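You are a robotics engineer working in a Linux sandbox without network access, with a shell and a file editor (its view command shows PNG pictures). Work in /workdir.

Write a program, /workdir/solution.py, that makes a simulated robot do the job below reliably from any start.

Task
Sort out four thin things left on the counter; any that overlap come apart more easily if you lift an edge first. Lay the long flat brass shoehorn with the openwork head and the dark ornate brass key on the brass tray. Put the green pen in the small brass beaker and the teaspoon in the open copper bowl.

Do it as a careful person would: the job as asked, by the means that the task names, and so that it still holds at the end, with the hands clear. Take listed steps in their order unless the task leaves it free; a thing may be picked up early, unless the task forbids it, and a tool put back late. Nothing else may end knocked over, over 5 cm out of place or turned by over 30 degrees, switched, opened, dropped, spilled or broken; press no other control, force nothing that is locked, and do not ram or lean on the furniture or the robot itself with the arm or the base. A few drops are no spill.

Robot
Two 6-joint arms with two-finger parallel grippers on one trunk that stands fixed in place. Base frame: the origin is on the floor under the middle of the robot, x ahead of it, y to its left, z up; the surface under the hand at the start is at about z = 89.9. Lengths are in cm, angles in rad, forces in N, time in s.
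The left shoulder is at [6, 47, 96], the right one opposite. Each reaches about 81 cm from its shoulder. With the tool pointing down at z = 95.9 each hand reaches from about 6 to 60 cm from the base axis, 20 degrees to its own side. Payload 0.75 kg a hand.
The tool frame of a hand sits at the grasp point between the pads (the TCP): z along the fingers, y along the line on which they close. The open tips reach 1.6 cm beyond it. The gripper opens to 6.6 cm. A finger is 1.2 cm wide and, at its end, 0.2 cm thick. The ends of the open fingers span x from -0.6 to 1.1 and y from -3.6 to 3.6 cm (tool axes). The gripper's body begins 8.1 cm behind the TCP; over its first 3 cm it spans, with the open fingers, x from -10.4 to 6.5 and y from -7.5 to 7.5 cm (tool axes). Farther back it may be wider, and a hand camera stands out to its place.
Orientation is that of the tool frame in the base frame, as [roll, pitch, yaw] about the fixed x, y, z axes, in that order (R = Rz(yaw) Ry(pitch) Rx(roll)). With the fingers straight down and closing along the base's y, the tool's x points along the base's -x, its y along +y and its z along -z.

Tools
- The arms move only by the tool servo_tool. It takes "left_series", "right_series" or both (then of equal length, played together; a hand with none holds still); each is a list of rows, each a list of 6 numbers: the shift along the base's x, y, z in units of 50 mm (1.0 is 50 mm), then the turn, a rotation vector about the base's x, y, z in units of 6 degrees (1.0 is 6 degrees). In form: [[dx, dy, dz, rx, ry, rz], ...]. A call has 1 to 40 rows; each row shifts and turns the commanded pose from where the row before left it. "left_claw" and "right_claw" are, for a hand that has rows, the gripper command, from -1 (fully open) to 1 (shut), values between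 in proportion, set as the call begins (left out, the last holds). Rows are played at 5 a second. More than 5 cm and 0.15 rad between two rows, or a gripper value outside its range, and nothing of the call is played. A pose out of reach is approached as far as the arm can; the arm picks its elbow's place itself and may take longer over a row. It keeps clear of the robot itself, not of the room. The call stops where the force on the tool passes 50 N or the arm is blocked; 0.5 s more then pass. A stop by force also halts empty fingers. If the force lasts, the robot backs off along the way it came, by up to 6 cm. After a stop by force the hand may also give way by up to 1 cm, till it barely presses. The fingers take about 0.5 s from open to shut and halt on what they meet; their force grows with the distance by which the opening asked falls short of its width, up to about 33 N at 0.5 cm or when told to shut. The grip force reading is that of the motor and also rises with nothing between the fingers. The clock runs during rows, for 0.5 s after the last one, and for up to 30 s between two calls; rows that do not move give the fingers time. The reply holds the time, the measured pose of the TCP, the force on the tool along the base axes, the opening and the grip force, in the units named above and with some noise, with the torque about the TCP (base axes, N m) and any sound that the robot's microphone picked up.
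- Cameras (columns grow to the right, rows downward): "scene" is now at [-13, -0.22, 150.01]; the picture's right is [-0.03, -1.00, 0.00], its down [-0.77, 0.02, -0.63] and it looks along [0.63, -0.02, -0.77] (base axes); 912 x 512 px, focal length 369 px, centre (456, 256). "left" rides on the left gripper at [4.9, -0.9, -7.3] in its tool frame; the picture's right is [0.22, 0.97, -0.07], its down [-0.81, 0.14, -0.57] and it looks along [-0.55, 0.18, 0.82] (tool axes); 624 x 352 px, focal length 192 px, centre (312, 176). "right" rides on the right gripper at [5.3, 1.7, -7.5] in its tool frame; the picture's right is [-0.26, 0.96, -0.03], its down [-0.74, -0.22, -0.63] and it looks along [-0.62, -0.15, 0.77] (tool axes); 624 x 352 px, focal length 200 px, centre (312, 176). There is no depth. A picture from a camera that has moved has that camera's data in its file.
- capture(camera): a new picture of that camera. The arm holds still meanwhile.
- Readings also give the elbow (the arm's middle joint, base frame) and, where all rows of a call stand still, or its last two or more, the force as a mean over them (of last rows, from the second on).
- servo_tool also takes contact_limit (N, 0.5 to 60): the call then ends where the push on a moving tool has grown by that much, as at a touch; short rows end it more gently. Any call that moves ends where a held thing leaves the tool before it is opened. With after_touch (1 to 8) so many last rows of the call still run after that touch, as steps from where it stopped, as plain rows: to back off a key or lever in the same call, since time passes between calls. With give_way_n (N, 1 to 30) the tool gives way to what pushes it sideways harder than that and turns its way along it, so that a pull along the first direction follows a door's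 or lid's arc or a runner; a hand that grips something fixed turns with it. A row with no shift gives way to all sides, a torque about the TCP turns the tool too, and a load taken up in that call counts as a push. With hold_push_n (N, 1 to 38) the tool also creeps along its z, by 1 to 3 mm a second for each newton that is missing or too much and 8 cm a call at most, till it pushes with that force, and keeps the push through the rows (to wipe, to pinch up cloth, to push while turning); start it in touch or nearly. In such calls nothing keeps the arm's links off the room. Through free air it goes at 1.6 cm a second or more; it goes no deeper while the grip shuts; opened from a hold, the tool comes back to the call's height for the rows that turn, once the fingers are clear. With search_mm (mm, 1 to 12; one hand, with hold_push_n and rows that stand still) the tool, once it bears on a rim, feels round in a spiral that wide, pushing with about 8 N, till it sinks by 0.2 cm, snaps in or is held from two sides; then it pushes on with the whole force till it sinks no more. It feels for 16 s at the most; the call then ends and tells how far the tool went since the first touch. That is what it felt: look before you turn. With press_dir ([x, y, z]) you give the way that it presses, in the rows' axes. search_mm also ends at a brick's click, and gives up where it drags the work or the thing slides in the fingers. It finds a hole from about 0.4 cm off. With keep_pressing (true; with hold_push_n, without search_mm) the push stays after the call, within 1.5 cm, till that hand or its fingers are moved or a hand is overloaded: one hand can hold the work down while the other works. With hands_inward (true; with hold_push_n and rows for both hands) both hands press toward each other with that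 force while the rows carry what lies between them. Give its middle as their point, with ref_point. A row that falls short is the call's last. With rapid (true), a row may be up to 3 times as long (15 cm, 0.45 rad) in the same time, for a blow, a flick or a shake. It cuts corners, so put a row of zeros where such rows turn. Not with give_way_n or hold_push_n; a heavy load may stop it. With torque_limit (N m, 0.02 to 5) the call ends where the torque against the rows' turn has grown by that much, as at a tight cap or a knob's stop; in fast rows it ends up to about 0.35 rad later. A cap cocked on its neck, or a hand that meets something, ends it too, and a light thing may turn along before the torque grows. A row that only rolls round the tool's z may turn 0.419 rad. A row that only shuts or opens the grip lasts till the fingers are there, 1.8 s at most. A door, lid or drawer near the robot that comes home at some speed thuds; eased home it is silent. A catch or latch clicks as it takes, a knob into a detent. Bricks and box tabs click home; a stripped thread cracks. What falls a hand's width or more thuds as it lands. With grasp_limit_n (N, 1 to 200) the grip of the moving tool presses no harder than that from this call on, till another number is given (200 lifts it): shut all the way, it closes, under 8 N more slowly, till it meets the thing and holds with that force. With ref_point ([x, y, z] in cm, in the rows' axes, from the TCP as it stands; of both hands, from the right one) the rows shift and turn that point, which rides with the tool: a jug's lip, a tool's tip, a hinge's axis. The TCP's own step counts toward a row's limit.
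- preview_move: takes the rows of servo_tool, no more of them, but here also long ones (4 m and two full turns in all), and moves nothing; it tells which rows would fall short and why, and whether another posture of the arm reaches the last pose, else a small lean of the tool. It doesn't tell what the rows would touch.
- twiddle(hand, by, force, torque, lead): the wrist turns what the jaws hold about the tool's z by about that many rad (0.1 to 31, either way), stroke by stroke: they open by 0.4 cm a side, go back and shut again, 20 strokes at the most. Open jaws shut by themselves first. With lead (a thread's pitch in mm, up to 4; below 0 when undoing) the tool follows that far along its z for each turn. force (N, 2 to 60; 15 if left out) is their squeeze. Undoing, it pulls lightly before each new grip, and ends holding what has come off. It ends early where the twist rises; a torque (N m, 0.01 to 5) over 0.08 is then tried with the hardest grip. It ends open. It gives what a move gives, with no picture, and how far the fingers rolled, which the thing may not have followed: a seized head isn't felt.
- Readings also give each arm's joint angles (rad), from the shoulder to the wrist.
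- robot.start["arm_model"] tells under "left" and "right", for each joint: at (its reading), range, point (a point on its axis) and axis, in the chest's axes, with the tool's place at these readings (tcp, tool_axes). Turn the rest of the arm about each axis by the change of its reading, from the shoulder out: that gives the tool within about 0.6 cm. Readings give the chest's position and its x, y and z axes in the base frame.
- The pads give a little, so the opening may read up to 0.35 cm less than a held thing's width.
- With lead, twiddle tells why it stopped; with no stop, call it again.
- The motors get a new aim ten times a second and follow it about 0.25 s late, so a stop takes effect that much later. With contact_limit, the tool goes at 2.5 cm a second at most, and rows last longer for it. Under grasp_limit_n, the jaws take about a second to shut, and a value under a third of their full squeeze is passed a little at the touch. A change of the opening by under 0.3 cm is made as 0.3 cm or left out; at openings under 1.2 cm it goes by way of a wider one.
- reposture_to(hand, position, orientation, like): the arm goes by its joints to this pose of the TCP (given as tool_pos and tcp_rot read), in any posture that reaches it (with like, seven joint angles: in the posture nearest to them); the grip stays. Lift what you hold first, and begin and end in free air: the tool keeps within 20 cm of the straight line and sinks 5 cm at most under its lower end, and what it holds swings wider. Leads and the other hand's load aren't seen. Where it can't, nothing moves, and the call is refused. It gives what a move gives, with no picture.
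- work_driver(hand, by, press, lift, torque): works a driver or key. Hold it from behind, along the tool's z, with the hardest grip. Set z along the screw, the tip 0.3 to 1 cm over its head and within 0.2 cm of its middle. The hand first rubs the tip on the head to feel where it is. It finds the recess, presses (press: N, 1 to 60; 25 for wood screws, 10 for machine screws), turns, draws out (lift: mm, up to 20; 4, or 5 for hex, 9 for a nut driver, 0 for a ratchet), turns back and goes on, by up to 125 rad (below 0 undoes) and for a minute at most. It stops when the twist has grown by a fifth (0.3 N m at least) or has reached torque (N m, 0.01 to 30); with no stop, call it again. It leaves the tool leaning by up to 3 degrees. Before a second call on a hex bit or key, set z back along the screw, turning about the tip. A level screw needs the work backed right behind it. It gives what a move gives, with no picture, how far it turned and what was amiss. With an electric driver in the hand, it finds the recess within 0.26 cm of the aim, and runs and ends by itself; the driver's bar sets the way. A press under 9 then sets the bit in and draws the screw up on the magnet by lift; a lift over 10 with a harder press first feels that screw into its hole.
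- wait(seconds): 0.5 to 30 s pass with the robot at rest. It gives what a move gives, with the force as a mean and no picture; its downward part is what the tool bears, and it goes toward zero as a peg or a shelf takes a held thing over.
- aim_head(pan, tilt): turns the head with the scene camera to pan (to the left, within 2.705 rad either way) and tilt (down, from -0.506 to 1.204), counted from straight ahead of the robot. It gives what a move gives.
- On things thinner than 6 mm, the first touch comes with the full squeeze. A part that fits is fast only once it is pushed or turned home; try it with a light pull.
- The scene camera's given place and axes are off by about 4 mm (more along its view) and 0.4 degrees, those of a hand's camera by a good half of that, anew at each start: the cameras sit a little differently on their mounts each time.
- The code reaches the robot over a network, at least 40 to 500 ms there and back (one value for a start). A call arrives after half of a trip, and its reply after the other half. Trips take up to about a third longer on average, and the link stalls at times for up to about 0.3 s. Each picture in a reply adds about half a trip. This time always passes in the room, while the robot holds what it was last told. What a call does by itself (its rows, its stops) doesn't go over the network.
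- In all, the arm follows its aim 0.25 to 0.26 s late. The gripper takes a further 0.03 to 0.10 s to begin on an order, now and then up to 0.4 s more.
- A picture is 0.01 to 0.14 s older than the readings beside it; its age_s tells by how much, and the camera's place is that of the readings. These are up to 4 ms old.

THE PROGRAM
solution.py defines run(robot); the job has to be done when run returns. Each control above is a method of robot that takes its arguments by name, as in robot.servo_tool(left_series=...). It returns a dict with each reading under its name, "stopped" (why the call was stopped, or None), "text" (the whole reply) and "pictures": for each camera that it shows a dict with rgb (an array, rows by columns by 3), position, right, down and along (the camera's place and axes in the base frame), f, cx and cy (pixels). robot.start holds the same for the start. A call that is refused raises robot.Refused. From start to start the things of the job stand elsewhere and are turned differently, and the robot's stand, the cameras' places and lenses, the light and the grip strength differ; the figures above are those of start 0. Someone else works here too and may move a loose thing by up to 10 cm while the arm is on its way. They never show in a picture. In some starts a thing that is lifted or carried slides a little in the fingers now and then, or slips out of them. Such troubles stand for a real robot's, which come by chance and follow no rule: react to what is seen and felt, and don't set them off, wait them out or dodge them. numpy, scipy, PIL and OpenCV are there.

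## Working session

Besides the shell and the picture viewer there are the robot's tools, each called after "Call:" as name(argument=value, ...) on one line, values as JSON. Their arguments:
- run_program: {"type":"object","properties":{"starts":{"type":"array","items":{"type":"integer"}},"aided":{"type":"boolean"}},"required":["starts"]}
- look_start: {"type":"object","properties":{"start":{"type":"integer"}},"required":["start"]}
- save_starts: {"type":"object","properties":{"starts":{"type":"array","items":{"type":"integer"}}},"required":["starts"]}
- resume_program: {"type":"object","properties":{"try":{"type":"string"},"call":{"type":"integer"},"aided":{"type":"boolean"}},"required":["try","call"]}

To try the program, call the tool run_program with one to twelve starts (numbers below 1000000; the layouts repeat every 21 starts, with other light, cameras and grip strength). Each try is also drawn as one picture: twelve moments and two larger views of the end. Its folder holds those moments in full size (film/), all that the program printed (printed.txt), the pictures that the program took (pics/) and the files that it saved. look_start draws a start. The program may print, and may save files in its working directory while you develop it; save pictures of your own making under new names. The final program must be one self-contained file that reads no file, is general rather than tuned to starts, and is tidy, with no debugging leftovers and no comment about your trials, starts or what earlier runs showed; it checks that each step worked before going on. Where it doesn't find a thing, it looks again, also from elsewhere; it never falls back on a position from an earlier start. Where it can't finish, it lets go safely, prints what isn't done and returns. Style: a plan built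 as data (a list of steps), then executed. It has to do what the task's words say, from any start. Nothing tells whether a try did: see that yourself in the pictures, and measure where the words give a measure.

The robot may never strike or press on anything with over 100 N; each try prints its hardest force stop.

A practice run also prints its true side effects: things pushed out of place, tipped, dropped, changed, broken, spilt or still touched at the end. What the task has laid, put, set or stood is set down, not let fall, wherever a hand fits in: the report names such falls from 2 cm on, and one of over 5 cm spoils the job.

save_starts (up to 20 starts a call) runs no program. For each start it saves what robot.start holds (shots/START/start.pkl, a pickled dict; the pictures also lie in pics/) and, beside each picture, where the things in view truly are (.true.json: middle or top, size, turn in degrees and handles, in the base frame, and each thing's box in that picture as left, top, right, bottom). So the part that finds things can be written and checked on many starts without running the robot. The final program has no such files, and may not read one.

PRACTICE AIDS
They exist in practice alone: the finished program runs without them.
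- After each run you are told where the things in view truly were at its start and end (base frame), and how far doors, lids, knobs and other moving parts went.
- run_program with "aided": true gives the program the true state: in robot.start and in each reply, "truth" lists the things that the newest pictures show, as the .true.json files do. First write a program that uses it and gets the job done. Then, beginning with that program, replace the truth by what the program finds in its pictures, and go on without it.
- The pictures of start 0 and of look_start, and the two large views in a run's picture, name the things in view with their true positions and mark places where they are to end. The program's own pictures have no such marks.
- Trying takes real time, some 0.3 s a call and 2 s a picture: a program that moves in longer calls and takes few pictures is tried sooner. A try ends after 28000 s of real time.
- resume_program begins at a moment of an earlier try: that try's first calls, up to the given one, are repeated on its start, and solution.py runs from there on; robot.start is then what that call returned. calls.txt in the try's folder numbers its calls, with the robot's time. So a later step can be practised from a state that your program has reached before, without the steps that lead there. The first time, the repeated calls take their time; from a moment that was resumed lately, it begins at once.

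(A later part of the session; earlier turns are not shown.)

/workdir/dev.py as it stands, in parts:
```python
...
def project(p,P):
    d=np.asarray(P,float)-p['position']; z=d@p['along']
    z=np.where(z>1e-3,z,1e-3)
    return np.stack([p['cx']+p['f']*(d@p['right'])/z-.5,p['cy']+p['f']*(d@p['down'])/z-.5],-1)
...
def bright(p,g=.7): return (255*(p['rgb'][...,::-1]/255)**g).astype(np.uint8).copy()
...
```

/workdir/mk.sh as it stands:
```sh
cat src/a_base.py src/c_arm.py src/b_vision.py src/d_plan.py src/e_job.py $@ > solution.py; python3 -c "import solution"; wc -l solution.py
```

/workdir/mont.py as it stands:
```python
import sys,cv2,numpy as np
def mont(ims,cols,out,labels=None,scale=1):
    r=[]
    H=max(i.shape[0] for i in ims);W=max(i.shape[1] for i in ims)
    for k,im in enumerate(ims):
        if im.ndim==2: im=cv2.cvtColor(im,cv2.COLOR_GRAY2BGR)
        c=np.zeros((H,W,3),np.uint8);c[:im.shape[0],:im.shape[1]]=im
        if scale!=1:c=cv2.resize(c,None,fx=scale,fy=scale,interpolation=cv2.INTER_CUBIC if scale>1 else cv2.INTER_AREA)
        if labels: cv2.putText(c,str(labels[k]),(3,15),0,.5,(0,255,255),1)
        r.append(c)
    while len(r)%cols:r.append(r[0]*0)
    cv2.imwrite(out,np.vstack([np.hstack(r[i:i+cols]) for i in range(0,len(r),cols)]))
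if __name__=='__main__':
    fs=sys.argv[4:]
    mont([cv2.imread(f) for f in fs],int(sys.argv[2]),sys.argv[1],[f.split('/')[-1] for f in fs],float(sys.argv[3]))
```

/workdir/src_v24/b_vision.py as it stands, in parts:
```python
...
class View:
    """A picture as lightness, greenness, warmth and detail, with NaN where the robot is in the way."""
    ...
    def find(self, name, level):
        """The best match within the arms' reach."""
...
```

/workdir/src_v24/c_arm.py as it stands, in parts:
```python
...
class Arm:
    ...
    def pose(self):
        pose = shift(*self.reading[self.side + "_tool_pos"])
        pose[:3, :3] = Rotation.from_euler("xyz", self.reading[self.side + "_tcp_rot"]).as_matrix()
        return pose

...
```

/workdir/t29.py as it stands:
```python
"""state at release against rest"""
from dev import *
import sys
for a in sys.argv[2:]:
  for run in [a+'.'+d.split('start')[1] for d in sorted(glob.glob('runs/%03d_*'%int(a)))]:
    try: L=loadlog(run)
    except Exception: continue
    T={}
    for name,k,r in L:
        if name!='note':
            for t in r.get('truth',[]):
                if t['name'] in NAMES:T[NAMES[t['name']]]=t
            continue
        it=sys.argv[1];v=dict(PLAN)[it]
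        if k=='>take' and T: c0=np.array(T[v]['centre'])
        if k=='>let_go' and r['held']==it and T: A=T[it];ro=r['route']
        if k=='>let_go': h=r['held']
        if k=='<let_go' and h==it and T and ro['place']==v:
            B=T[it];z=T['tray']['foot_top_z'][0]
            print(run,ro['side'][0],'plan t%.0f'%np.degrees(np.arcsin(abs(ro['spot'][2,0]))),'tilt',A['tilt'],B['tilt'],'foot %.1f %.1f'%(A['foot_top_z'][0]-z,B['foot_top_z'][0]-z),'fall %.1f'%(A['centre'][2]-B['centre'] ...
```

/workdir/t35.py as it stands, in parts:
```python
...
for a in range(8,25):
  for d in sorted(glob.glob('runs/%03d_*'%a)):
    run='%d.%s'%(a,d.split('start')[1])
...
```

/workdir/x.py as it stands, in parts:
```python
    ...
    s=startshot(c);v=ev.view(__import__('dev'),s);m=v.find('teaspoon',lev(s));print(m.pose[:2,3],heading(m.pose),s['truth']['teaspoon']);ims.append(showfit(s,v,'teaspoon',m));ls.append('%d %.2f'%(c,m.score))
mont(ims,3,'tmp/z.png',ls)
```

```bash
cd /workdir && cp -r src src_v25; python rep.py 25.77 | tail -7; python rep.py 25.78 | tail -5; python rep.py 25.74 | tail -5;  python rep.py 25.80 | head -7; python t29.py teaspoon 25; ls runs/025_start80/film
```

```text
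 #149 t241  co.51 be.65 bo.60 tr.37 peV.24 pe.12A.08T.06 te.65A.66T.19 sh.46A.31T.35 ke.48A.49T.48  lev 0.37 [-0.44  0.15]
   teaspoon r>bowl c6.8 g0.3 l-13 c-12 s+1| 0.58 0.53 0.49 0.48 0.45 e[-0.4 -0.1  0.2] !!!take t274 the held thing left the tool; the 
 #175 t285  co.51 be.65 bo.60 tr.37 peV.22 pe.12A.09T.05 te.66A.68T.20 sh.47A.32T.37 ke.48A.49T.48  lev 0.37 [-0.69  0.99]
   teaspoon l>bowl c7.2 g-2.2 l30 c-3 s+1| 0.68 0.62 0.03 !!!take t306 it is not where it was seen 
 #185 t318  co.51 be.65 bo.60 tr.37 peV.23 pe.06A.08T.04 te.49A.50T.12 sh.45A.34T.38 ke.49A.49T.49  lev 0.37 [-0.68  0.77]
   teaspoon l>bowl c3.3 g-2.2 l6 c-9 s+1| 0.56 0.53 0.38 0.38 0.34 e[-0.2 -0.1 -0. ] w0.60 off[1.2 1.3] m0.47/0.6 m0.25/0.8 down dz0.1 sag0.2 w0.55 err[-0.9 -1.   0.7] 
 #229 t394  co.51 be.65 bo.57 tr.36 peV.26 pe.12A.12T.08 teV.54 te.35A.25T.12 sh.48A.35T.34 ke.48A.48T.47  lev 0.37 [-0.09  0.42]
 #154 t259  co.58 be.59 bo.61 tr.59 peV.13 pe.16A.09T.07 te.65A.65T.18 sh.53A.49T.54 ke.41A.42T.41  lev 0.26 [ 0.29 -0.5 ]
   teaspoon r>bowl c4.0 g0.3 l-12 c-1 s+1| 0.66 0.53 0.46 0.37 0.31 e[ 0.1 -0.  -0. ] !!!check_hold t291 it is not between the fingers !!!take t291 it is not between the fingers 
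 #178 t303  co.58 be.60 bo.61 tr.60 peV.19 pe.12A.11T.08 te.59A.61T.10 sh.52A.47T.53 ke.40A.41T.40  lev 0.26 [-0.1   0.11]
   teaspoon r>bowl c7.2 g0.3 l6 c4 s-1| 0.61 0.41 0.37 0.39 0.33 e[-0.6 -0.1 -0.1] w0.48 off[-0.1 -1. ] m0.47/0.3 m0.35/0.4 down dz-0.3 sag0.9 w0.48 err[ 0.  -0.1 -0.3] 
 #220 t378  co.58 be.60 bo.58 tr.60 peV.17 pe.16A.18T.08 teV.49 te.21A.13T.10 sh.53A.48T.54 ke.41A.41T.41  lev 0.26 [ 0.21 -0.25]
 #145 t303  co.50 be.68 bo.60 tr.57 peV.32 pe.09A.10T.04 te.69A.69T.20 sh.51A.34T.45 ke.45A.48T.45  lev 0.03 [0.06 0.35]
   teaspoon r>bowl c9.8 g0.3 l-12 c-21 s+1| 0.45 0.70 0.55 0.41 0.58 e[-0.4  0.   0.1] w0.41 off[ 0.4 -0.6] !!!has_moved t356 the bowl is no longer to be seen !!!bring t356 the bowl is no longer to be seen m0.21/64.0 m0.21/64.0 down dz0.0 sag-0.2 w0.41 bowl moved [ 5.1 -3.4]
 #185 t386  co.50 be.69 bo.60 tr.56 peV.35 pe.13A.11T.04 te.65A.65T.20 sh.51A.34T.45 ke.45A.49T.45  lev 0.03 [ 0.22 -0.72]
   teaspoon r>bowl c7.3 g0.3 l-7 c-15 s+1| 0.46 0.69 0.64 0.48 0.54 e[ 0.  -0.   0.1] w0.44 off[ 0.4 -0. ] m0.40/0.1 m0.29/0.4 down dz0.1 sag1.2 w0.44 err[-0.1 -0.2  0.2] 
 #223 t464  co.50 be.69 bo.56 tr.55 peV.35 pe.10A.13T.04 teV.37 te.19A.19T.19 sh.53A.34T.46 ke.45A.48T.45  lev 0.03 [ 0.15 -0.11]
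== 25.80
 #4 t7  co.53 be.62 bo.57 tr.66 pe.59A.12T.05 te.59A.07T.10 sh.73A.73T.13 ke.65A.18T.16  lev -0.80 [ 0.76 -0.16]
 #21 t44  co.51 be.62 bo.58 tr.67 pe.58A.58T.05 te.58A.59T.07 sh.73A.73T.13 ke.65A.65T.15  lev -0.24 [ 0.17 -0.2 ]
   shoehorn r>tray c1.0 g1.7 l-6 c1 s+1| 0.72 0.58 0.61 0.58 0.54 e[0.  0.1 0.1] w0.73 off[-0.1 -0.3] m0.44/0.3 m0.41/0.3 down dz0.1 sag0.3 w0.73 err[ 0.3 -0.6  0.1] 
 #57 t111  co.52 be.63 bo.57 tr.57 pe.60A.60T.04 te.59A.60T.12 sh.49A.55T.53 ke.68A.69T.16  lev -0.24 [ 0.11 -0.47]
   key r>tray c0.2 g-0.5 l-1 c1 s-1| 0.66 0.74 0.49 0.46 0.31 0.43 0.45 0.42 e[0.2 0.2 0.2] w0.88 off[0.3 0.1] m0.48/0.4 m0.41/0.5 down dz0.1 sag-0.3 w0.88 err[0.7 0.  0.2] 
 #110 t192  co.51 be.63 bo.57 tr.44 pe.57A.57T.03 te.59A.60T.15 sh.51A.53T.54 ke.57A.58T.56  lev -0.24 [0.51 0.13]
25.190 r plan t60 tilt 94 33 foot -0.5 -0.7 fall 2.1 moved 1.2
25.191 l plan t42 tilt 72 31 foot 0.2 -0.6 fall 2.5 moved 0.0
25.195 r plan t60 tilt 62 29 foot -0.4 -0.5 fall 2.6 moved 0.0
25.74 r plan t54 tilt 52 29 foot 0.2 -0.4 fall 2.5 moved 0.0
25.75 r plan t54 tilt 96 30 foot -0.6 -0.5 fall 2.0 moved 0.4
25.76 l plan t42 tilt 61 29 foot -0.8 -0.4 fall 1.3 moved 0.0
25.77 r plan t54 tilt 0 0 foot 0.0 0.0 fall 0.0 moved 0.0
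25.77 l plan t42 tilt 56 34 foot 0.3 -0.4 fall 2.0 moved 0.0
25.78 r plan t54 tilt 83 28 foot -1.0 -0.5 fall 0.7 moved 0.0
25.78 r plan t48 tilt 48 32 foot -0.3 -0.6 fall 1.7 moved 0.0
25.79 l plan t60 tilt 72 34 foot -0.6 -0.7 fall 2.5 moved 0.1
25.80 r plan t48 tilt 46 30 foot 0.3 -0.5 fall 2.3 moved 0.0
25.81 r plan t48 tilt 51 31 foot 0.1 -0.5 fall 2.2 moved 0.0
25.82 r plan t48 tilt 52 29 foot -0.4 -0.4 fall 1.9 moved 0.0
00_0s.png
01_25s.png
02_45s.png
03_83s.png
04_104s.png
05_123s.png
06_155s.png
07_192s.png
08_219s.png
09_271s.png
10_326s.png
11_355s.png
```

View /workdir/runs/025_start80/film.png

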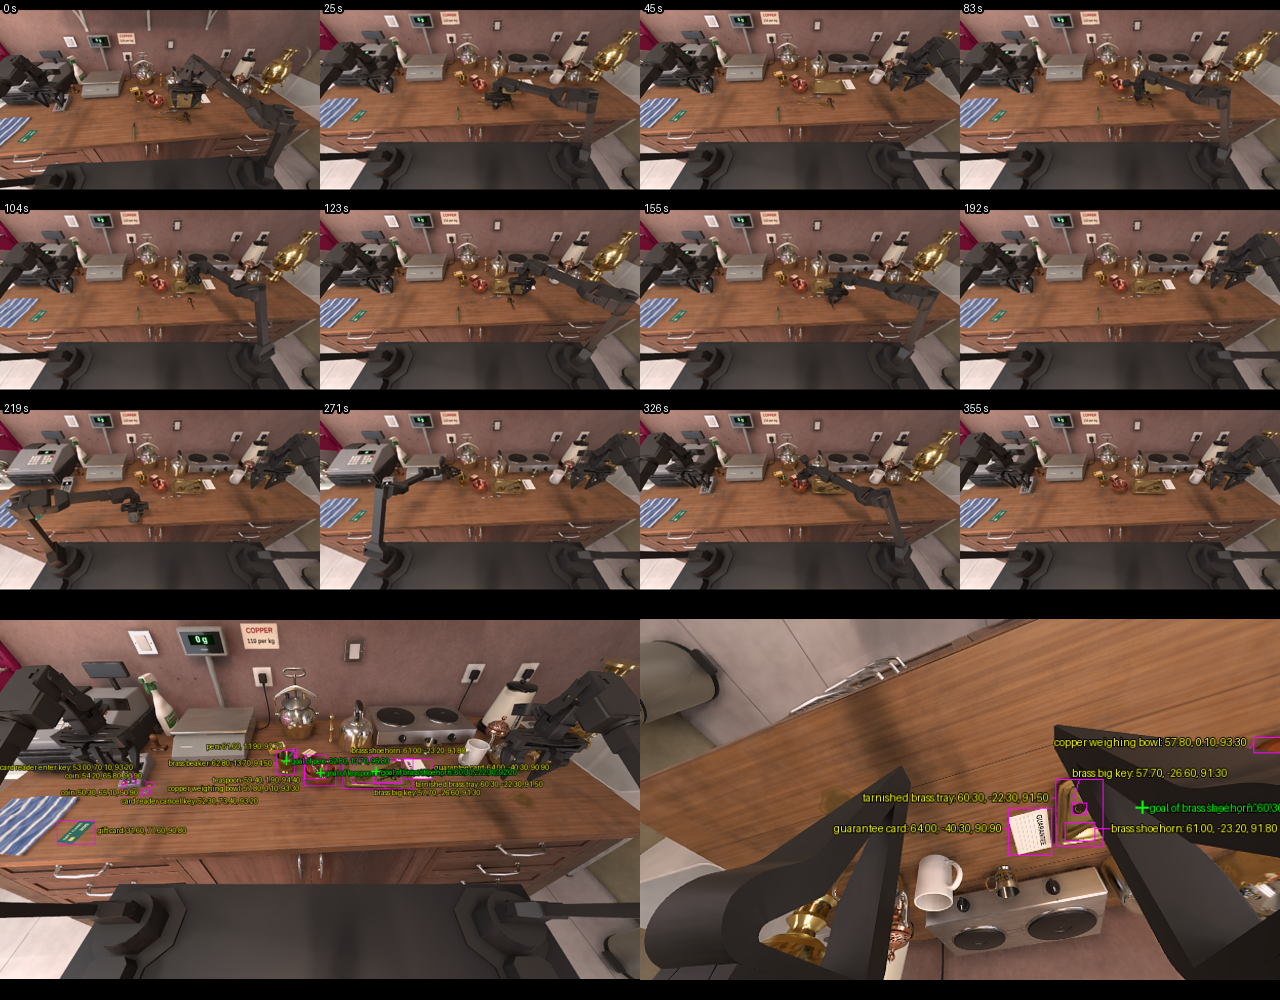

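```bash
cd /workdir && cat > endv.py <<'E'
"""zoomed last scene picture of each try of a run"""
from dev import *
import sys
ims=[]
for d in sorted(glob.glob('runs/%03d_*'%int(sys.argv[1]))):
    f=sorted(glob.glob(d+'/pics/*scene.png'))[-1];im=cv2.imread(f);j=json.load(open(f[:-4]+'.json'))
    if not ims: print(f,list(j))
    g=lambda *n:next(j[k] for k in n if k in j)
    p=dict(rgb=im[...,::-1],position=np.array(j['position']),right=np.array(j['right']),down=np.array(j['down']),along=np.array(j['along']),f=j['f'],cx=j['cx'],cy=j['cy'])
    v=View(p);c=(v.find('tray',90).pose[:3,3]+v.find('beaker',90).pose[:3,3])/2+[0,-4,3];u=v.project(c)
    k=2.9;o=u-np.array([320,105])/k
    z=cv2.warpAffine(bright(p),np.float32([[k,0,-k*o[0]],[0,k,-k*o[1]]]),(640,210),flags=cv2.INTER_CUBIC)
    cv2.putText(z,d.split('start')[1],(4,200),0,.6,(255,255,255),2);ims.append(z)
if len(ims)%2: ims.append(ims[0]*0)
cv2.imwrite('tmp/z.png',np.vstack([np.hstack(ims[i:i+2]) for i in range(0,len(ims),2)]))
E
python endv.py 25 || (ls runs/025_start80/pics | tail -4; cat $(ls runs/025_start80/pics/*.json | tail -1))
```

```text
runs/025_start190/pics/223_scene.png ['position', 'right', 'down', 'along', 'f', 'cx', 'cy', 'age_s']
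```

View /workdir/tmp/z.png

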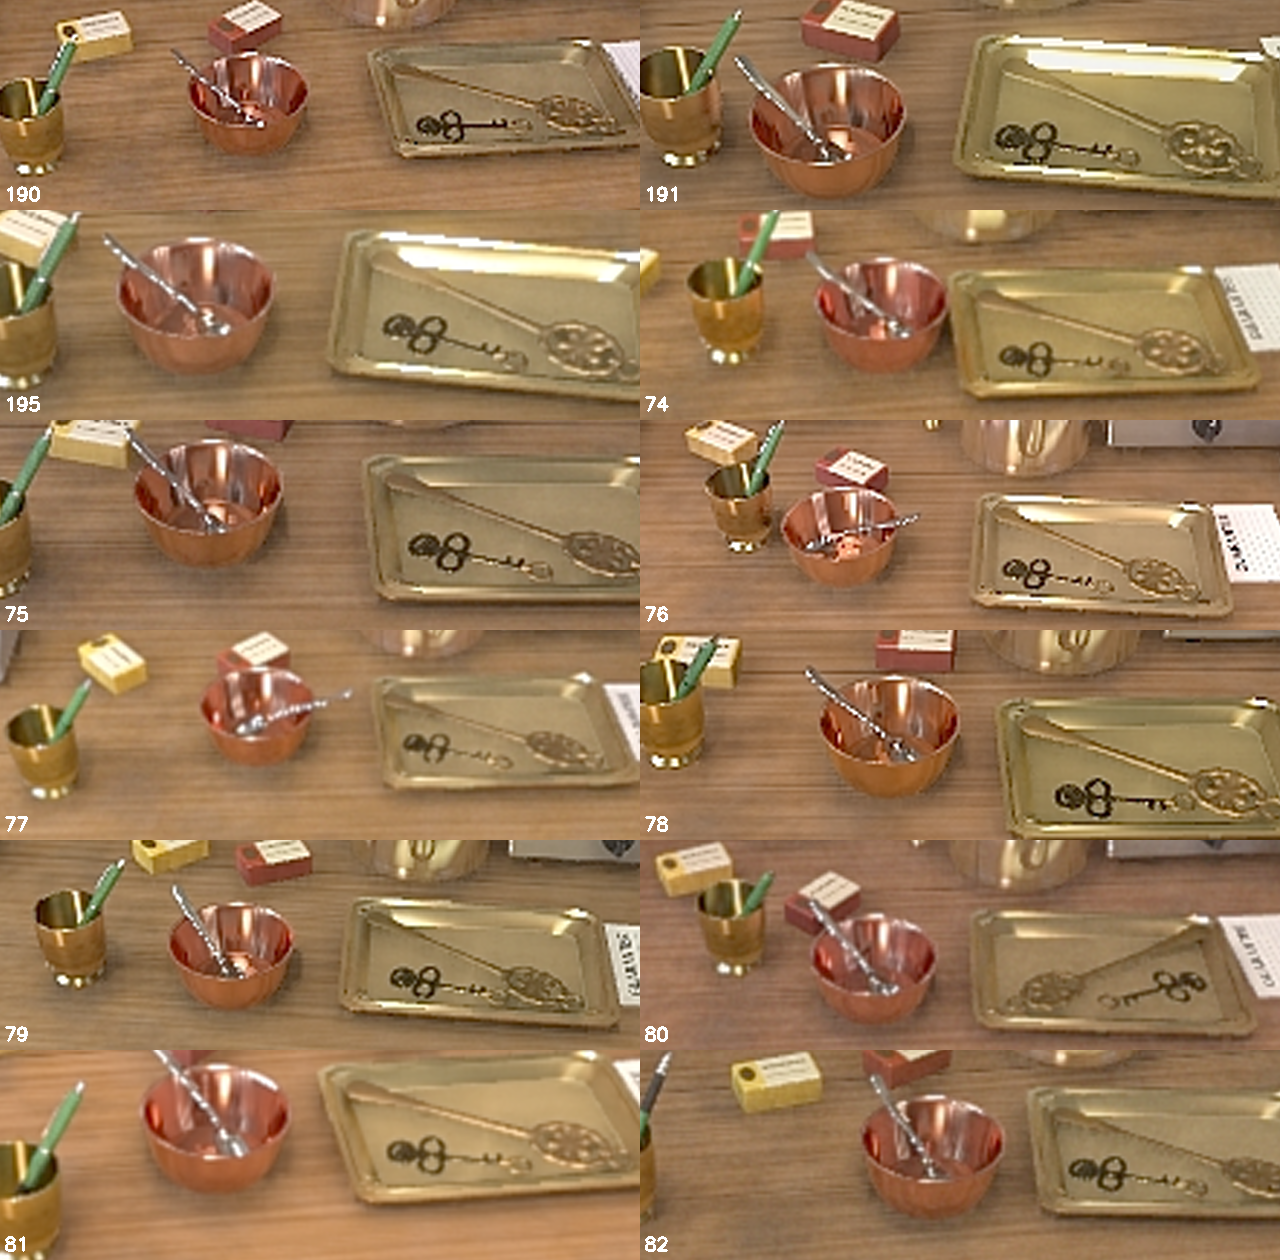

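```bash
cd /workdir && sh mk.sh && awk 'length>120' solution.py; grep -n -i -E "truth|pickle|open\(|debug|trial|start [0-9]" solution.py; python -m pyflakes solution.py 2>&1 | head
```

```text
1141 solution.py
426:            trials = mean + width * random.standard_normal((300, 7))
427:            trials[0] = mean
428:            x, y, z, roll, pitch, yaw, growth = (trials * [*spread, 0.025]).T
432:            elite = trials[np.argsort(0.004 * (trials ** 2).sum(1) - scores)[:30]]
python3.13: No module named pyflakes
```

Call:
run_program(starts=[20,210,211,212,213,214,215,216,217,218,219,230])

```text
start 20: the program ran to its end; ended at 337 s after 175 calls; force stops 0; side effects: none; picture: runs/026_start20/film.png
truly, at the start (base frame, cm): brass big key middle [42.3, -22.7, 90.4], turned -86.0 degrees; tarnished brass tray middle [61.1, -23.4, 90.9], turned -86.0 degrees; teaspoon middle [48.1, -8.8, 90.9], turned -86.0 degrees; copper weighing bowl middle [56.9, -1.3, 92.7], turned 174.0 degrees; brass shoehorn middle [41.9, -10.4, 90.5], turned -6.0 degrees; pen middle [29.3, 19.0, 90.7], turned -136.0 degrees; brass beaker middle [62.4, 16.9, 93.9], turned 15.0 degrees; coin middle [48.9, 64.4, 90.3], turned -86.0 degrees; card reader enter key middle [51.5, 69.5, 92.7], slid to -0.0 (shut 0.0, open 0.2); coin middle [52.8, 65.2, 90.3], turned -86.0 degrees; gift card middle [29.9, 76.6, 90.2], turned -6.0 degrees; card reader cancel key middle [50.8, 72.7, 92.7], slid to -0.0 (shut 0.0, open 0.2); card reader five key middle [54.3, 71.8, 93.3], slid to -0.0 (shut 0.0, open 0.2)
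truly, at the end (base frame, cm): brass big key middle [58.7, -28.1, 90.7], turned -153.0 degrees; tarnished brass tray middle [61.1, -23.4, 90.9], turned -86.0 degrees; teaspoon middle [57.9, 1.1, 93.9], turned -111.0 degrees; copper weighing bowl middle [56.9, -1.3, 92.7], turned 174.0 degrees; brass shoehorn middle [61.5, -23.9, 91.0], turned -146.0 degrees; pen middle [62.0, 19.0, 97.3], turned -79.0 degrees; brass beaker middle [62.4, 16.9, 93.9], turned 15.0 degrees; coin middle [48.9, 64.4, 90.3], turned -86.0 degrees; card reader enter key middle [51.5, 69.5, 92.7], slid to -0.0 (shut 0.0, open 0.2); coin middle [52.8, 65.2, 90.3], turned -86.0 degrees; gift card middle [29.9, 76.6, 90.2], turned -6.0 degrees; card reader cancel key middle [50.8, 72.7, 92.7], slid to -0.0 (shut 0.0, open 0.2); guarantee card middle [64.3, -40.7, 90.3], turned 4.0 degrees
truly, parts that move: card reader enter key slides from 0 (shut) to 2 (open) mm: -0 at the start, -0 to -0 on the way, -0 at the end; card reader cancel key slides from 0 (shut) to 2 (open) mm: -0 at the start, -0 to -0 on the way, -0 at the end; card reader five key slides from 0 (shut) to 2 (open) mm: -0 at the start, -0 to -0 on the way, -0 at the end; shop scale tare button slides from 0 (shut) to 2 (open) mm: -0 at the start, -0 to -0 on the way, -0 at the end; left stock cupboard door turns from 0 (shut) to 108 (open) degrees: 0 at the start, 0 to 0 on the way, 0 at the end; right stock cupboard door turns from 0 (shut) to 108 (open) degrees: 0 at the start, 0 to 0 on the way, 0 at the end; left hot plate heat dial turns from 210 (shut) to 0 (open) degrees: 210 at the start, 210 to 210 on the way, 210 at the end; counter kettle bail turns from 0 (shut) to 70 (open) degrees: 0 at the start, 0 to 0 on the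 way, 0 at the end
Done: shoehorn to the tray
Done: key to the tray
Done: pen to the beaker
Done: teaspoon to the bowl

start 210: the program ran to its end; ended at 389 s after 200 calls; force stops 0; side effects: none; picture: runs/026_start210/film.png
truly, at the start (base frame, cm): brass big key middle [44.7, -24.6, 90.2], turned -96.0 degrees; tarnished brass tray middle [62.5, -28.8, 90.7], turned -101.0 degrees; teaspoon middle [52.8, -11.9, 90.6], turned -96.0 degrees; copper weighing bowl middle [63.3, -4.6, 92.4], turned -6.0 degrees; brass shoehorn middle [46.4, -12.4, 90.2], turned -16.0 degrees; pen middle [43.4, 4.5, 90.4], turned 163.0 degrees; brass beaker middle [57.8, 22.2, 93.7], turned -98.0 degrees
truly, at the end (base frame, cm): brass big key middle [59.9, -23.4, 90.5], turned -34.0 degrees; tarnished brass tray middle [62.1, -28.7, 90.7], turned -101.0 degrees; teaspoon middle [64.5, -2.4, 93.6], turned -145.0 degrees; copper weighing bowl middle [63.3, -4.6, 92.4], turned -6.0 degrees; brass shoehorn middle [62.6, -28.4, 90.7], turned -41.0 degrees; pen middle [56.2, 20.7, 97.1], turned -143.0 degrees; brass beaker middle [57.8, 22.0, 93.7], turned -98.0 degrees; gift card middle [49.2, 75.4, 90.0], turned -16.0 degrees; guarantee card middle [63.4, -46.1, 90.0], turned -6.0 degrees
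truly, parts that move: right stock cupboard door turns from 0 (shut) to 108 (open) degrees: 0 at the start, 0 to 0 on the way, 0 at the end; left hot plate heat dial turns from 210 (shut) to 0 (open) degrees: 210 at the start, 210 to 210 on the way, 210 at the end; counter kettle bail turns from 0 (shut) to 70 (open) degrees: 0 at the start, 0 to 0 on the way, 0 at the end; counter pressure cooker yoke turns from 0 (shut) to 70 (open) degrees: 0 at the start, 0 to 0 on the way, 0 at the end
The pen: it is not where it was seen
Done: shoehorn to the tray
Done: key to the tray
Done: pen to the beaker
Done: teaspoon to the bowl

start 211: the program ran to its end; ended at 416 s after 183 calls; force stops 0; side effects: teaspoon was let fall 3 cm into its place; picture: runs/026_start211/film.png
truly, at the start (base frame, cm): brass big key middle [49.1, -23.4, 89.7], turned -83.0 degrees; tarnished brass tray middle [67.7, -24.6, 90.2], turned -85.0 degrees; teaspoon middle [54.2, -9.2, 90.2], turned -83.0 degrees; copper weighing bowl middle [64.8, 2.1, 92.0], turned 83.0 degrees; brass shoehorn middle [48.2, -11.1, 89.7], turned -3.0 degrees; pen middle [34.4, 16.5, 90.0], turned -87.0 degrees; brass beaker middle [58.8, 22.2, 93.2], turned 84.0 degrees
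truly, at the end (base frame, cm): brass big key middle [64.0, -29.4, 90.0], turned -170.0 degrees; tarnished brass tray middle [67.7, -24.6, 90.2], turned -85.0 degrees; teaspoon middle [65.8, 4.0, 93.1], turned -139.0 degrees; copper weighing bowl middle [64.7, 2.2, 92.0], turned 82.0 degrees; brass shoehorn middle [68.1, -24.8, 90.2], turned -145.0 degrees; pen middle [58.9, 20.1, 96.6], turned 104.0 degrees; brass beaker middle [58.8, 22.2, 93.2], turned 84.0 degrees; coin middle [51.3, 64.0, 89.6], turned -83.0 degrees; gift card middle [31.7, 75.2, 89.5], turned -3.0 degrees; card reader enter key middle [53.6, 69.2, 91.9], slid to -0.0 (shut 0.0, open 0.2); coin middle [55.2, 65.0, 89.6], turned -83.0 degrees; card reader cancel key middle [52.7, 72.3, 91.9], slid to -0.0 (shut 0.0, open 0.2)
truly, parts that move: card reader cancel key slides from 0 (shut) to 2 (open) mm: -0 at the start, -0 to -0 on the way, -0 at the end; shop scale tare button slides from 0 (shut) to 2 (open) mm: -0 at the start, -0 to -0 on the way, -0 at the end; left stock cupboard door turns from 0 (shut) to 108 (open) degrees: 0 at the start, 0 to 0 on the way, 0 at the end; card reader enter key slides from 0 (shut) to 2 (open) mm: -0 at the start, -0 to -0 on the way, -0 at the end; right stock cupboard door turns from 0 (shut) to 108 (open) degrees: 0 at the start, 0 to 0 on the way, 0 at the end; counter kettle bail turns from 0 (shut) to 70 (open) degrees: 0 at the start, 0 to 0 on the way, 0 at the end; left hot plate heat dial turns from 210 (shut) to 0 (open) degrees: 210 at the start, 210 to 210 on the way, 210 at the end; counter pressure cooker yoke turns from 0 (shut) to 70 (open) degrees: 0 at the start, 0 to 0 on the way, 0 at the end
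The key: it is not where it was seen
Done: shoehorn to the tray
Done: key to the tray
Done: pen to the beaker
Done: teaspoon to the bowl

start 212: the program ran to its end; ended at 375 s after 205 calls; force stops 0; side effects: none; picture: runs/026_start212/film.png
truly, at the start (base frame, cm): brass big key middle [44.0, -12.4, 90.2], turned -85.0 degrees; tarnished brass tray middle [61.0, -12.7, 90.7], turned -97.0 degrees; teaspoon middle [49.6, 1.6, 90.7], turned -85.0 degrees; copper weighing bowl middle [56.5, 10.4, 92.5], turned -80.0 degrees; brass shoehorn middle [43.4, -0.1, 90.2], turned -5.0 degrees; pen middle [37.0, 25.6, 90.5], turned -71.0 degrees; brass beaker middle [58.0, 21.9, 93.7], turned 89.0 degrees
truly, at the end (base frame, cm): brass big key middle [58.3, -8.5, 90.5], turned -15.0 degrees; tarnished brass tray middle [61.0, -12.7, 90.7], turned -97.0 degrees; teaspoon middle [58.3, 11.6, 93.6], turned -157.0 degrees; copper weighing bowl middle [56.5, 10.4, 92.5], turned -80.0 degrees; brass shoehorn middle [61.4, -12.5, 90.8], turned -37.0 degrees; pen middle [58.0, 19.6, 96.9], turned 90.0 degrees; brass beaker middle [57.9, 21.8, 93.7], turned 90.0 degrees; coin middle [49.3, 74.8, 90.1], turned 95.0 degrees
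truly, parts that move: shop scale tare button slides from 0 (shut) to 2 (open) mm: -0 at the start, -0 to -0 on the way, -0 at the end; card reader enter key slides from 0 (shut) to 2 (open) mm: -0 at the start, -0 to -0 on the way, -0 at the end; right stock cupboard door turns from 0 (shut) to 108 (open) degrees: 0 at the start, 0 to 0 on the way, 0 at the end; counter kettle bail turns from 0 (shut) to 70 (open) degrees: 0 at the start, 0 to 0 on the way, 0 at the end; left hot plate heat dial turns from 210 (shut) to 0 (open) degrees: 210 at the start, 210 to 210 on the way, 210 at the end; left stock cupboard door turns from 0 (shut) to 108 (open) degrees: 0 at the start, 0 to 0 on the way, 0 at the end; counter pressure cooker yoke turns from 0 (shut) to 70 (open) degrees: 0 at the start, 0 to 0 on the way, 0 at the end; counter clamp spindle slides from 0 (shut) to 16 (open) mm: -0 at the start, -0 to -0 on the way, -0 at the end
The key: stopped in row 4 (right hand): the held thing left the tool; the commanded pose is now the measured one
Done: shoehorn to the tray
Done: key to the tray
Done: pen to the beaker
Done: teaspoon to the bowl

start 213: the program ran to its end; ended at 339 s after 177 calls; force stops 0; side effects: none; picture: runs/026_start213/film.png
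truly, at the start (base frame, cm): brass big key middle [41.5, -16.3, 90.5], turned -91.0 degrees; tarnished brass tray middle [59.7, -17.7, 91.0], turned -95.0 degrees; teaspoon middle [48.5, -3.0, 90.9], turned -91.0 degrees; copper weighing bowl middle [60.2, 2.9, 92.7], turned -29.0 degrees; brass shoehorn middle [42.2, -4.0, 90.5], turned -11.0 degrees; pen middle [33.6, 2.2, 90.7], turned -119.0 degrees; brass beaker middle [50.4, 19.3, 94.0], turned -9.0 degrees; coin middle [55.8, 69.9, 90.3], turned -91.0 degrees
truly, at the end (base frame, cm): brass big key middle [56.8, -13.5, 90.8], turned -19.0 degrees; tarnished brass tray middle [59.7, -17.7, 91.0], turned -95.0 degrees; teaspoon middle [61.6, 4.3, 93.8], turned -136.0 degrees; copper weighing bowl middle [60.2, 2.9, 92.7], turned -29.0 degrees; brass shoehorn middle [60.2, -17.5, 91.0], turned -35.0 degrees; pen middle [50.2, 17.2, 97.3], turned 81.0 degrees; brass beaker middle [50.4, 19.3, 94.0], turned -9.0 degrees; mug middle [63.4, -57.7, 95.0], turned 109.0 degrees; guarantee card middle [61.8, -36.2, 90.3], turned -1.0 degrees; coin middle [55.8, 69.9, 90.3], turned -91.0 degrees; steel teapot lid middle [62.2, -72.7, 101.5], turned 29.0 degrees
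truly, parts that move: right stock cupboard door turns from 0 (shut) to 108 (open) degrees: 0 at the start, 0 to 0 on the way, 0 at the end; counter kettle bail turns from 0 (shut) to 70 (open) degrees: 0 at the start, 0 to 0 on the way, 0 at the end; left hot plate heat dial turns from 210 (shut) to 0 (open) degrees: 210 at the start, 210 to 210 on the way, 210 at the end; right hot plate heat dial turns from 210 (shut) to 0 (open) degrees: 210 at the start, 210 to 210 on the way, 210 at the end; shop scale tare button slides from 0 (shut) to 2 (open) mm: -0 at the start, -0 to -0 on the way, -0 at the end; counter pressure cooker yoke turns from 0 (shut) to 70 (open) degrees: 0 at the start, 0 to 0 on the way, 0 at the end; counter clamp spindle slides from 0 (shut) to 16 (open) mm: -0 at the start, -0 to -0 on the way, -0 at the end
Done: shoehorn to the tray
Done: key to the tray
Done: pen to the beaker
Done: teaspoon to the bowl

start 214: the program ran to its end; ended at 332 s after 180 calls; force stops 0; side effects: none; picture: runs/026_start214/film.png
truly, at the start (base frame, cm): brass big key middle [42.9, -20.0, 90.5], turned -89.0 degrees; tarnished brass tray middle [61.6, -21.5, 91.0], turned -89.0 degrees; teaspoon middle [49.3, -6.3, 91.0], turned -89.0 degrees; copper weighing bowl middle [59.2, 4.2, 92.7], turned 7.0 degrees; brass shoehorn middle [43.1, -7.7, 90.5], turned -9.0 degrees; pen middle [28.9, 0.7, 90.7], turned -83.0 degrees; brass beaker middle [54.0, 28.2, 94.0], turned 165.0 degrees
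truly, at the end (base frame, cm): brass big key middle [58.5, -19.7, 90.8], turned -5.0 degrees; tarnished brass tray middle [61.6, -21.5, 91.0], turned -89.0 degrees; teaspoon middle [60.6, 5.6, 93.8], turned -141.0 degrees; copper weighing bowl middle [59.2, 4.2, 92.7], turned 7.0 degrees; brass shoehorn middle [61.8, -22.7, 91.3], turned -25.0 degrees; pen middle [53.7, 26.1, 97.3], turned 75.0 degrees; brass beaker middle [54.2, 28.0, 94.0], turned 165.0 degrees; coin middle [53.5, 66.8, 90.4], turned -89.0 degrees; gift card middle [35.2, 79.9, 90.3], turned -9.0 degrees; coin middle [57.5, 67.4, 90.4], turned -89.0 degrees; guarantee card middle [64.0, -39.0, 90.4], turned 1.0 degrees; card reader cancel key middle [55.8, 75.0, 92.7], slid to -0.0 (shut 0.0, open 0.2)
truly, parts that move: card reader cancel key slides from 0 (shut) to 2 (open) mm: -0 at the start, -0 to -0 on the way, -0 at the end; card reader five key slides from 0 (shut) to 2 (open) mm: -0 at the start, -0 to -0 on the way, -0 at the end; shop scale tare button slides from 0 (shut) to 2 (open) mm: -0 at the start, -0 to -0 on the way, -0 at the end; left stock cupboard door turns from 0 (shut) to 108 (open) degrees: 0 at the start, 0 to 0 on the way, 0 at the end; counter kettle bail turns from 0 (shut) to 70 (open) degrees: 0 at the start, 0 to 0 on the way, 0 at the end; right stock cupboard door turns from 0 (shut) to 108 (open) degrees: 0 at the start, 0 to 0 on the way, 0 at the end; left hot plate heat dial turns from 210 (shut) to 0 (open) degrees: 210 at the start, 210 to 210 on the way, 210 at the end; counter pressure cooker yoke turns from 0 (shut) to 70 (open) degrees: 0 at the start, 0 to 0 on the way, 0 at the end
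The key: it is not where it was seen
Done: shoehorn to the tray
Done: key to the tray
Done: pen to the beaker
Done: teaspoon to the bowl

start 215: the program ran to its end; ended at 303 s after 175 calls; force stops 0; side effects: none; picture: runs/026_start215/film.png
truly, at the start (base frame, cm): brass big key middle [46.0, -18.8, 91.2], turned -86.0 degrees; tarnished brass tray middle [64.8, -19.4, 91.7], turned -86.0 degrees; teaspoon middle [51.7, -4.9, 91.6], turned -86.0 degrees; copper weighing bowl middle [59.7, 1.1, 93.4], turned -80.0 degrees; brass shoehorn middle [45.6, -6.5, 91.2], turned -6.0 degrees; pen middle [40.7, 9.4, 91.4], turned 53.0 degrees; brass beaker middle [62.7, 13.2, 94.7], turned -13.0 degrees
truly, at the end (base frame, cm): brass big key middle [60.5, -15.6, 91.5], turned -10.0 degrees; tarnished brass tray middle [64.8, -19.5, 91.7], turned -86.0 degrees; teaspoon middle [62.3, 2.2, 94.7], turned -138.0 degrees; copper weighing bowl middle [59.7, 1.1, 93.4], turned -80.0 degrees; brass shoehorn middle [65.2, -19.1, 91.7], turned -26.0 degrees; pen middle [63.9, 11.3, 97.9], turned 122.0 degrees; brass beaker middle [62.8, 13.2, 94.7], turned -13.0 degrees; coin middle [52.2, 68.4, 91.0], turned 94.0 degrees; gift card middle [33.2, 80.5, 91.0], turned -6.0 degrees; coin middle [56.1, 69.2, 91.0], turned 94.0 degrees; card reader enter key middle [54.7, 73.4, 93.4], slid to -0.0 (shut 0.0, open 0.2); card reader cancel key middle [54.0, 76.6, 93.4], slid to -0.0 (shut 0.0, open 0.2)
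truly, parts that move: card reader enter key slides from 0 (shut) to 2 (open) mm: -0 at the start, -0 to -0 on the way, -0 at the end; card reader cancel key slides from 0 (shut) to 2 (open) mm: -0 at the start, -0 to -0 on the way, -0 at the end; card reader five key slides from 0 (shut) to 2 (open) mm: -0 at the start, -0 to -0 on the way, -0 at the end; right stock cupboard door turns from 0 (shut) to 108 (open) degrees: 0 at the start, 0 to 0 on the way, 0 at the end; counter kettle bail turns from 0 (shut) to 70 (open) degrees: 0 at the start, 0 to 0 on the way, 0 at the end; left hot plate heat dial turns from 210 (shut) to 0 (open) degrees: 210 at the start, 210 to 210 on the way, 210 at the end; counter pressure cooker yoke turns from 0 (shut) to 70 (open) degrees: 0 at the start, 0 to 0 on the way, 0 at the end; counter clamp spindle slides from 0 (shut) to 16 (open) mm: -0 at the start, -0 to -0 on the way, -0 at the end
Done: shoehorn to the tray
Done: key to the tray
Done: pen to the beaker
Done: teaspoon to the bowl

start 216: the program ran to its end; ended at 345 s after 171 calls; force stops 0; side effects: teaspoon was let fall 2 cm into its place; picture: runs/026_start216/film.png
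truly, at the start (base frame, cm): brass big key middle [44.9, -18.5, 90.4], turned -86.0 degrees; tarnished brass tray middle [62.6, -17.8, 90.9], turned -97.0 degrees; teaspoon middle [50.6, -4.5, 90.9], turned -86.0 degrees; copper weighing bowl middle [60.1, 5.8, 92.7], turned -133.0 degrees; brass shoehorn middle [44.5, -6.2, 90.5], turned -6.0 degrees; pen middle [33.5, 20.5, 90.7], turned 128.0 degrees; brass beaker middle [56.1, 18.8, 93.9], turned 72.0 degrees
truly, at the end (base frame, cm): brass big key middle [58.9, -21.9, 90.7], turned 175.0 degrees; tarnished brass tray middle [62.6, -17.8, 90.9], turned -97.0 degrees; teaspoon middle [60.6, 7.3, 93.8], turned -127.0 degrees; copper weighing bowl middle [59.7, 5.6, 92.7], turned -134.0 degrees; brass shoehorn middle [62.3, -17.3, 91.1], turned -157.0 degrees; pen middle [57.2, 16.9, 97.2], turned 117.0 degrees; brass beaker middle [56.1, 18.8, 93.9], turned 72.0 degrees; coin middle [50.9, 68.7, 90.3], turned -86.0 degrees; coin middle [54.8, 69.5, 90.3], turned 94.0 degrees; gift card middle [31.9, 80.8, 90.2], turned -6.0 degrees
truly, parts that move: shop scale tare button slides from 0 (shut) to 2 (open) mm: -0 at the start, -0 to -0 on the way, -0 at the end; left stock cupboard door turns from 0 (shut) to 108 (open) degrees: 0 at the start, 0 to 0 on the way, 0 at the end; counter kettle bail turns from 0 (shut) to 70 (open) degrees: 0 at the start, 0 to 0 on the way, 0 at the end; right stock cupboard door turns from 0 (shut) to 108 (open) degrees: 0 at the start, 0 to 0 on the way, 0 at the end; left hot plate heat dial turns from 210 (shut) to 0 (open) degrees: 210 at the start, 210 to 210 on the way, 210 at the end; counter pressure cooker yoke turns from 0 (shut) to 70 (open) degrees: 0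 at the start, 0 to 0 on the way, 0 at the end; counter clamp spindle slides from 0 (shut) to 16 (open) mm: -0 at the start, -0 to -0 on the way, -0 at the end; counter pressure cooker clamp screw turns from 0 (shut) to 1080 (open) degrees: -0 at the start, -0 to -0 on the way, -0 at the end
Done: shoehorn to the tray
Done: key to the tray
Done: pen to the beaker
Done: teaspoon to the bowl

start 217: the program ran to its end; ended at 299 s after 175 calls; force stops 0; side effects: none; picture: runs/026_start217/film.png
truly, at the start (base frame, cm): brass big key middle [44.7, -10.7, 90.2], turned -86.0 degrees; tarnished brass tray middle [61.6, -11.7, 90.7], turned -96.0 degrees; teaspoon middle [50.4, 3.3, 90.7], turned -86.0 degrees; copper weighing bowl middle [63.7, 9.6, 92.5], turned 115.0 degrees; brass shoehorn middle [44.2, 1.6, 90.2], turned -6.0 degrees; pen middle [34.5, 17.0, 90.5], turned 16.0 degrees; brass beaker middle [61.2, 24.3, 93.7], turned -168.0 degrees
truly, at the end (base frame, cm): brass big key middle [58.0, -6.8, 90.5], turned -21.0 degrees; tarnished brass tray middle [61.4, -11.6, 90.7], turned -96.0 degrees; teaspoon middle [63.5, 7.7, 93.6], turned 81.0 degrees; copper weighing bowl middle [63.7, 9.6, 92.5], turned 115.0 degrees; brass shoehorn middle [61.9, -11.2, 90.8], turned -36.0 degrees; pen middle [61.7, 22.2, 97.1], turned 110.0 degrees; brass beaker middle [61.2, 24.2, 93.7], turned -168.0 degrees; coin middle [50.6, 76.5, 90.1], turned -86.0 degrees
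truly, parts that move: right stock cupboard door turns from 0 (shut) to 108 (open) degrees: 0 at the start, 0 to 0 on the way, 0 at the end; counter kettle bail turns from 0 (shut) to 70 (open) degrees: 0 at the start, 0 to 0 on the way, 0 at the end; left hot plate heat dial turns from 210 (shut) to 0 (open) degrees: 210 at the start, 210 to 210 on the way, 210 at the end; right hot plate heat dial turns from 210 (shut) to 0 (open) degrees: 210 at the start, 210 to 210 on the way, 210 at the end; counter pressure cooker yoke turns from 0 (shut) to 70 (open) degrees: 0 at the start, 0 to 0 on the way, 0 at the end; counter clamp spindle slides from 0 (shut) to 16 (open) mm: -0 at the start, -0 to -0 on the way, -0 at the end; counter pressure cooker clamp screw turns from 0 (shut) to 1080 (open) degrees: -0 at the start, -0 to -0 on the way, -0 at the end; shop scale tare button slides from 0 (shut) to 2 (open) mm: -0 at the start, -0 to -0 on the way, -0 at the end
Done: shoehorn to the tray
Done: key to the tray
Done: pen to the beaker
Done: teaspoon to the bowl

start 218: the program ran to its end; ended at 406 s after 178 calls; force stops 0; side effects: brass shoehorn was dropped, not set down; brass shoehorn was let fall 11 cm into its place; picture: runs/026_start218/film.png
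truly, at the start (base frame, cm): brass big key middle [48.7, -27.6, 90.7], turned -83.0 degrees; tarnished brass tray middle [67.5, -27.5, 91.2], turned -83.0 degrees; teaspoon middle [53.9, -13.5, 91.1], turned -83.0 degrees; copper weighing bowl middle [60.2, -4.5, 92.9], turned -86.0 degrees; brass shoehorn middle [47.8, -15.3, 90.7], turned -3.0 degrees; pen middle [33.5, -6.0, 90.9], turned 84.0 degrees; brass beaker middle [66.3, 6.1, 94.2], turned 121.0 degrees; gift card middle [31.9, 71.1, 90.5], turned -3.0 degrees; coin middle [51.4, 59.7, 90.5], turned -83.0 degrees; coin middle [55.3, 60.7, 90.5], turned -83.0 degrees
truly, at the end (base frame, cm): brass big key middle [69.1, -32.9, 91.0], turned -121.0 degrees; tarnished brass tray middle [67.5, -27.5, 91.2], turned -83.0 degrees; teaspoon middle [61.3, -2.9, 94.0], turned -122.0 degrees; copper weighing bowl middle [60.2, -4.5, 92.9], turned -86.0 degrees; brass shoehorn middle [69.5, -20.0, 91.8], turned -171.0 degrees; pen middle [66.2, 3.9, 97.6], turned -106.0 degrees; brass beaker middle [66.5, 6.2, 94.2], turned 121.0 degrees; coin middle [51.4, 59.7, 90.5], turned -83.0 degrees; gift card middle [31.9, 71.1, 90.5], turned -3.0 degrees; card reader enter key middle [53.7, 64.9, 92.9], slid to -0.0 (shut 0.0, open 0.2); coin middle [55.3, 60.7, 90.5], turned -83.0 degrees; card reader cancel key middle [52.9, 68.1, 92.9], slid to -0.0 (shut 0.0, open 0.2); card reader five key middle [56.4, 67.3, 93.5], slid to -0.0 (shut 0.0, open 0.2)
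truly, parts that move: card reader enter key slides from 0 (shut) to 2 (open) mm: -0 at the start, -0 to -0 on the way, -0 at the end; right stock cupboard door turns from 0 (shut) to 108 (open) degrees: 0 at the start, 0 to 0 on the way, 0 at the end; counter kettle bail turns from 0 (shut) to 70 (open) degrees: 0 at the start, 0 to 0 on the way, 0 at the end; left hot plate heat dial turns from 210 (shut) to 0 (open) degrees: 210 at the start, 210 to 210 on the way, 210 at the end; counter clamp spindle slides from 0 (shut) to 16 (open) mm: -0 at the start, -0 to -0 on the way, -0 at the end; counter pressure cooker yoke turns from 0 (shut) to 70 (open) degrees: 0 at the start, 0 to 0 on the way, 0 at the end; counter pressure cooker clamp screw turns from 0 (shut) to 1080 (open) degrees: -0 at the start, -0 to -0 on the way, -0 at the end; shop scale tare button slides from 0 (shut) to 2 (open) mm: -0 at the start, -0 to -0 on the way, -0 at the end
The shoehorn: stopped in row 11 (right hand): the held thing left the tool; the commanded pose is now the measured one
The shoehorn: no hand can reach it and take it there
The shoehorn: no hand can reach it and take it there
The shoehorn: no hand can reach it and take it there
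The shoehorn: no hand can reach it and take it there
The shoehorn: no hand can reach it and take it there
The shoehorn: no hand can reach it and take it there
The shoehorn: no hand can reach it and take it there
Not done: shoehorn to the tray
Done: key to the tray
Done: pen to the beaker
Done: teaspoon to the bowl

start 219: the program ran to its end; ended at 533 s after 237 calls; force stops 0; side effects: none; picture: runs/026_start219/film.png
truly, at the start (base frame, cm): brass big key middle [43.6, -6.5, 89.3], turned -95.0 degrees; tarnished brass tray middle [62.1, -10.0, 89.8], turned -95.0 degrees; teaspoon middle [51.5, 6.4, 89.7], turned -95.0 degrees; copper weighing bowl middle [59.1, 13.4, 91.5], turned -79.0 degrees; brass shoehorn middle [45.1, 5.7, 89.3], turned -15.0 degrees; pen middle [36.6, 25.5, 89.5], turned 82.0 degrees; brass beaker middle [65.8, 23.7, 92.8], turned -153.0 degrees
truly, at the end (base frame, cm): brass big key middle [58.1, -5.6, 89.6], turned -18.0 degrees; tarnished brass tray middle [61.8, -9.9, 89.8], turned -95.0 degrees; teaspoon middle [60.9, 14.7, 92.7], turned -169.0 degrees; copper weighing bowl middle [59.1, 13.4, 91.5], turned -79.0 degrees; brass shoehorn middle [62.3, -9.7, 89.8], turned -36.0 degrees; pen middle [65.8, 21.7, 96.2], turned 91.0 degrees; brass beaker middle [65.8, 23.6, 92.8], turned -153.0 degrees; steel teapot lid middle [60.7, -64.1, 100.3], turned 25.0 degrees; mug middle [62.9, -49.2, 93.8], turned 105.0 degrees; steel teapot middle [60.7, -64.1, 94.5], turned 25.0 degrees
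truly, parts that move: top right unit drawer slides from 0 (shut) to 475 (open) mm: 0 at the start, 0 to 0 on the way, 0 at the end; left stock cupboard door turns from 0 (shut) to 108 (open) degrees: 0 at the start, 0 to 0 on the way, 0 at the end; counter kettle bail turns from 0 (shut) to 70 (open) degrees: 0 at the start, 0 to 0 on the way, 0 at the end; left hot plate heat dial turns from 210 (shut) to 0 (open) degrees: 210 at the start, 210 to 210 on the way, 210 at the end; right stock cupboard door turns from 0 (shut) to 108 (open) degrees: 0 at the start, 0 to 0 on the way, 0 at the end; right hot plate heat dial turns from 210 (shut) to 0 (open) degrees: 210 at the start, 210 to 210 on the way, 210 at the end; counter samovar tap key turns from 0 (shut) to 90 (open) degrees: 0 at the start, 0 to 0 on the way, 0 at the end; counter clamp spindle slides from 0 (shut) to 16 (open) mm: -0 at the start, -0 to -0 on the way, -0 at the end
The key: it is not where it was seen
The pen: stopped in row 8 (left hand): the held thing left the tool; the commanded pose is now the measured one
The teaspoon: it is not where it was seen
Done: shoehorn to the tray
Done: key to the tray
Done: pen to the beaker
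Done: teaspoon to the bowl

start 230: the program ran to its end; ended at 305 s after 178 calls; force stops 0; side effects: none; picture: runs/026_start230/film.png
truly, at the start (base frame, cm): brass big key middle [42.3, -22.7, 90.4], turned -86.0 degrees; tarnished brass tray middle [61.1, -23.4, 90.9], turned -86.0 degrees; teaspoon middle [48.1, -8.8, 90.9], turned -86.0 degrees; copper weighing bowl middle [56.9, -1.3, 92.7], turned 174.0 degrees; brass shoehorn middle [41.9, -10.4, 90.5], turned -6.0 degrees; pen middle [29.3, 19.0, 90.7], turned -136.0 degrees; brass beaker middle [62.4, 16.9, 93.9], turned 15.0 degrees
truly, at the end (base frame, cm): brass big key middle [57.1, -19.0, 90.7], turned -8.0 degrees; tarnished brass tray middle [61.1, -23.4, 90.9], turned -86.0 degrees; teaspoon middle [58.3, 0.9, 93.9], turned -119.0 degrees; copper weighing bowl middle [56.9, -1.3, 92.7], turned 174.0 degrees; brass shoehorn middle [61.5, -22.9, 91.0], turned -26.0 degrees; pen middle [62.9, 19.2, 97.3], turned -80.0 degrees; brass beaker middle [62.9, 17.1, 93.9], turned 16.0 degrees; coin middle [48.9, 64.4, 90.3], turned -86.0 degrees; card reader enter key middle [51.5, 69.5, 92.7], slid to -0.0 (shut 0.0, open 0.2); coin middle [52.8, 65.2, 90.3], turned -86.0 degrees; gift card middle [29.9, 76.6, 90.2], turned -6.0 degrees; card reader cancel key middle [50.8, 72.7, 92.7], slid to -0.0 (shut 0.0, open 0.2); card reader five key middle [54.3, 71.8, 93.3], slid to -0.0 (shut 0.0, open 0.2); guarantee card middle [64.3, -40.7, 90.3], turned 4.0 degrees
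truly, parts that move: shop scale tare button slides from 0 (shut) to 2 (open) mm: -0 at the start, -0 to -0 on the way, -0 at the end; card reader enter key slides from 0 (shut) to 2 (open) mm: -0 at the start, -0 to -0 on the way, -0 at the end; card reader cancel key slides from 0 (shut) to 2 (open) mm: -0 at the start, -0 to -0 on the way, -0 at the end; card reader five key slides from 0 (shut) to 2 (open) mm: -0 at the start, -0 to -0 on the way, -0 at the end; left stock cupboard door turns from 0 (shut) to 108 (open) degrees: 0 at the start, 0 to 0 on the way, 0 at the end; counter kettle bail turns from 0 (shut) to 70 (open) degrees: 0 at the start, 0 to 0 on the way, 0 at the end; left hot plate heat dial turns from 210 (shut) to 0 (open) degrees: 210 at the start, 210 to 210 on the way, 210 at the end; counter clamp spindle slides from 0 (shut) to 16 (open) mm: -0 at the start, -0 to -0 on the way, -0 at the end
Done: shoehorn to the tray
Done: key to the tray
Done: pen to the beaker
Done: teaspoon to the bowl
```

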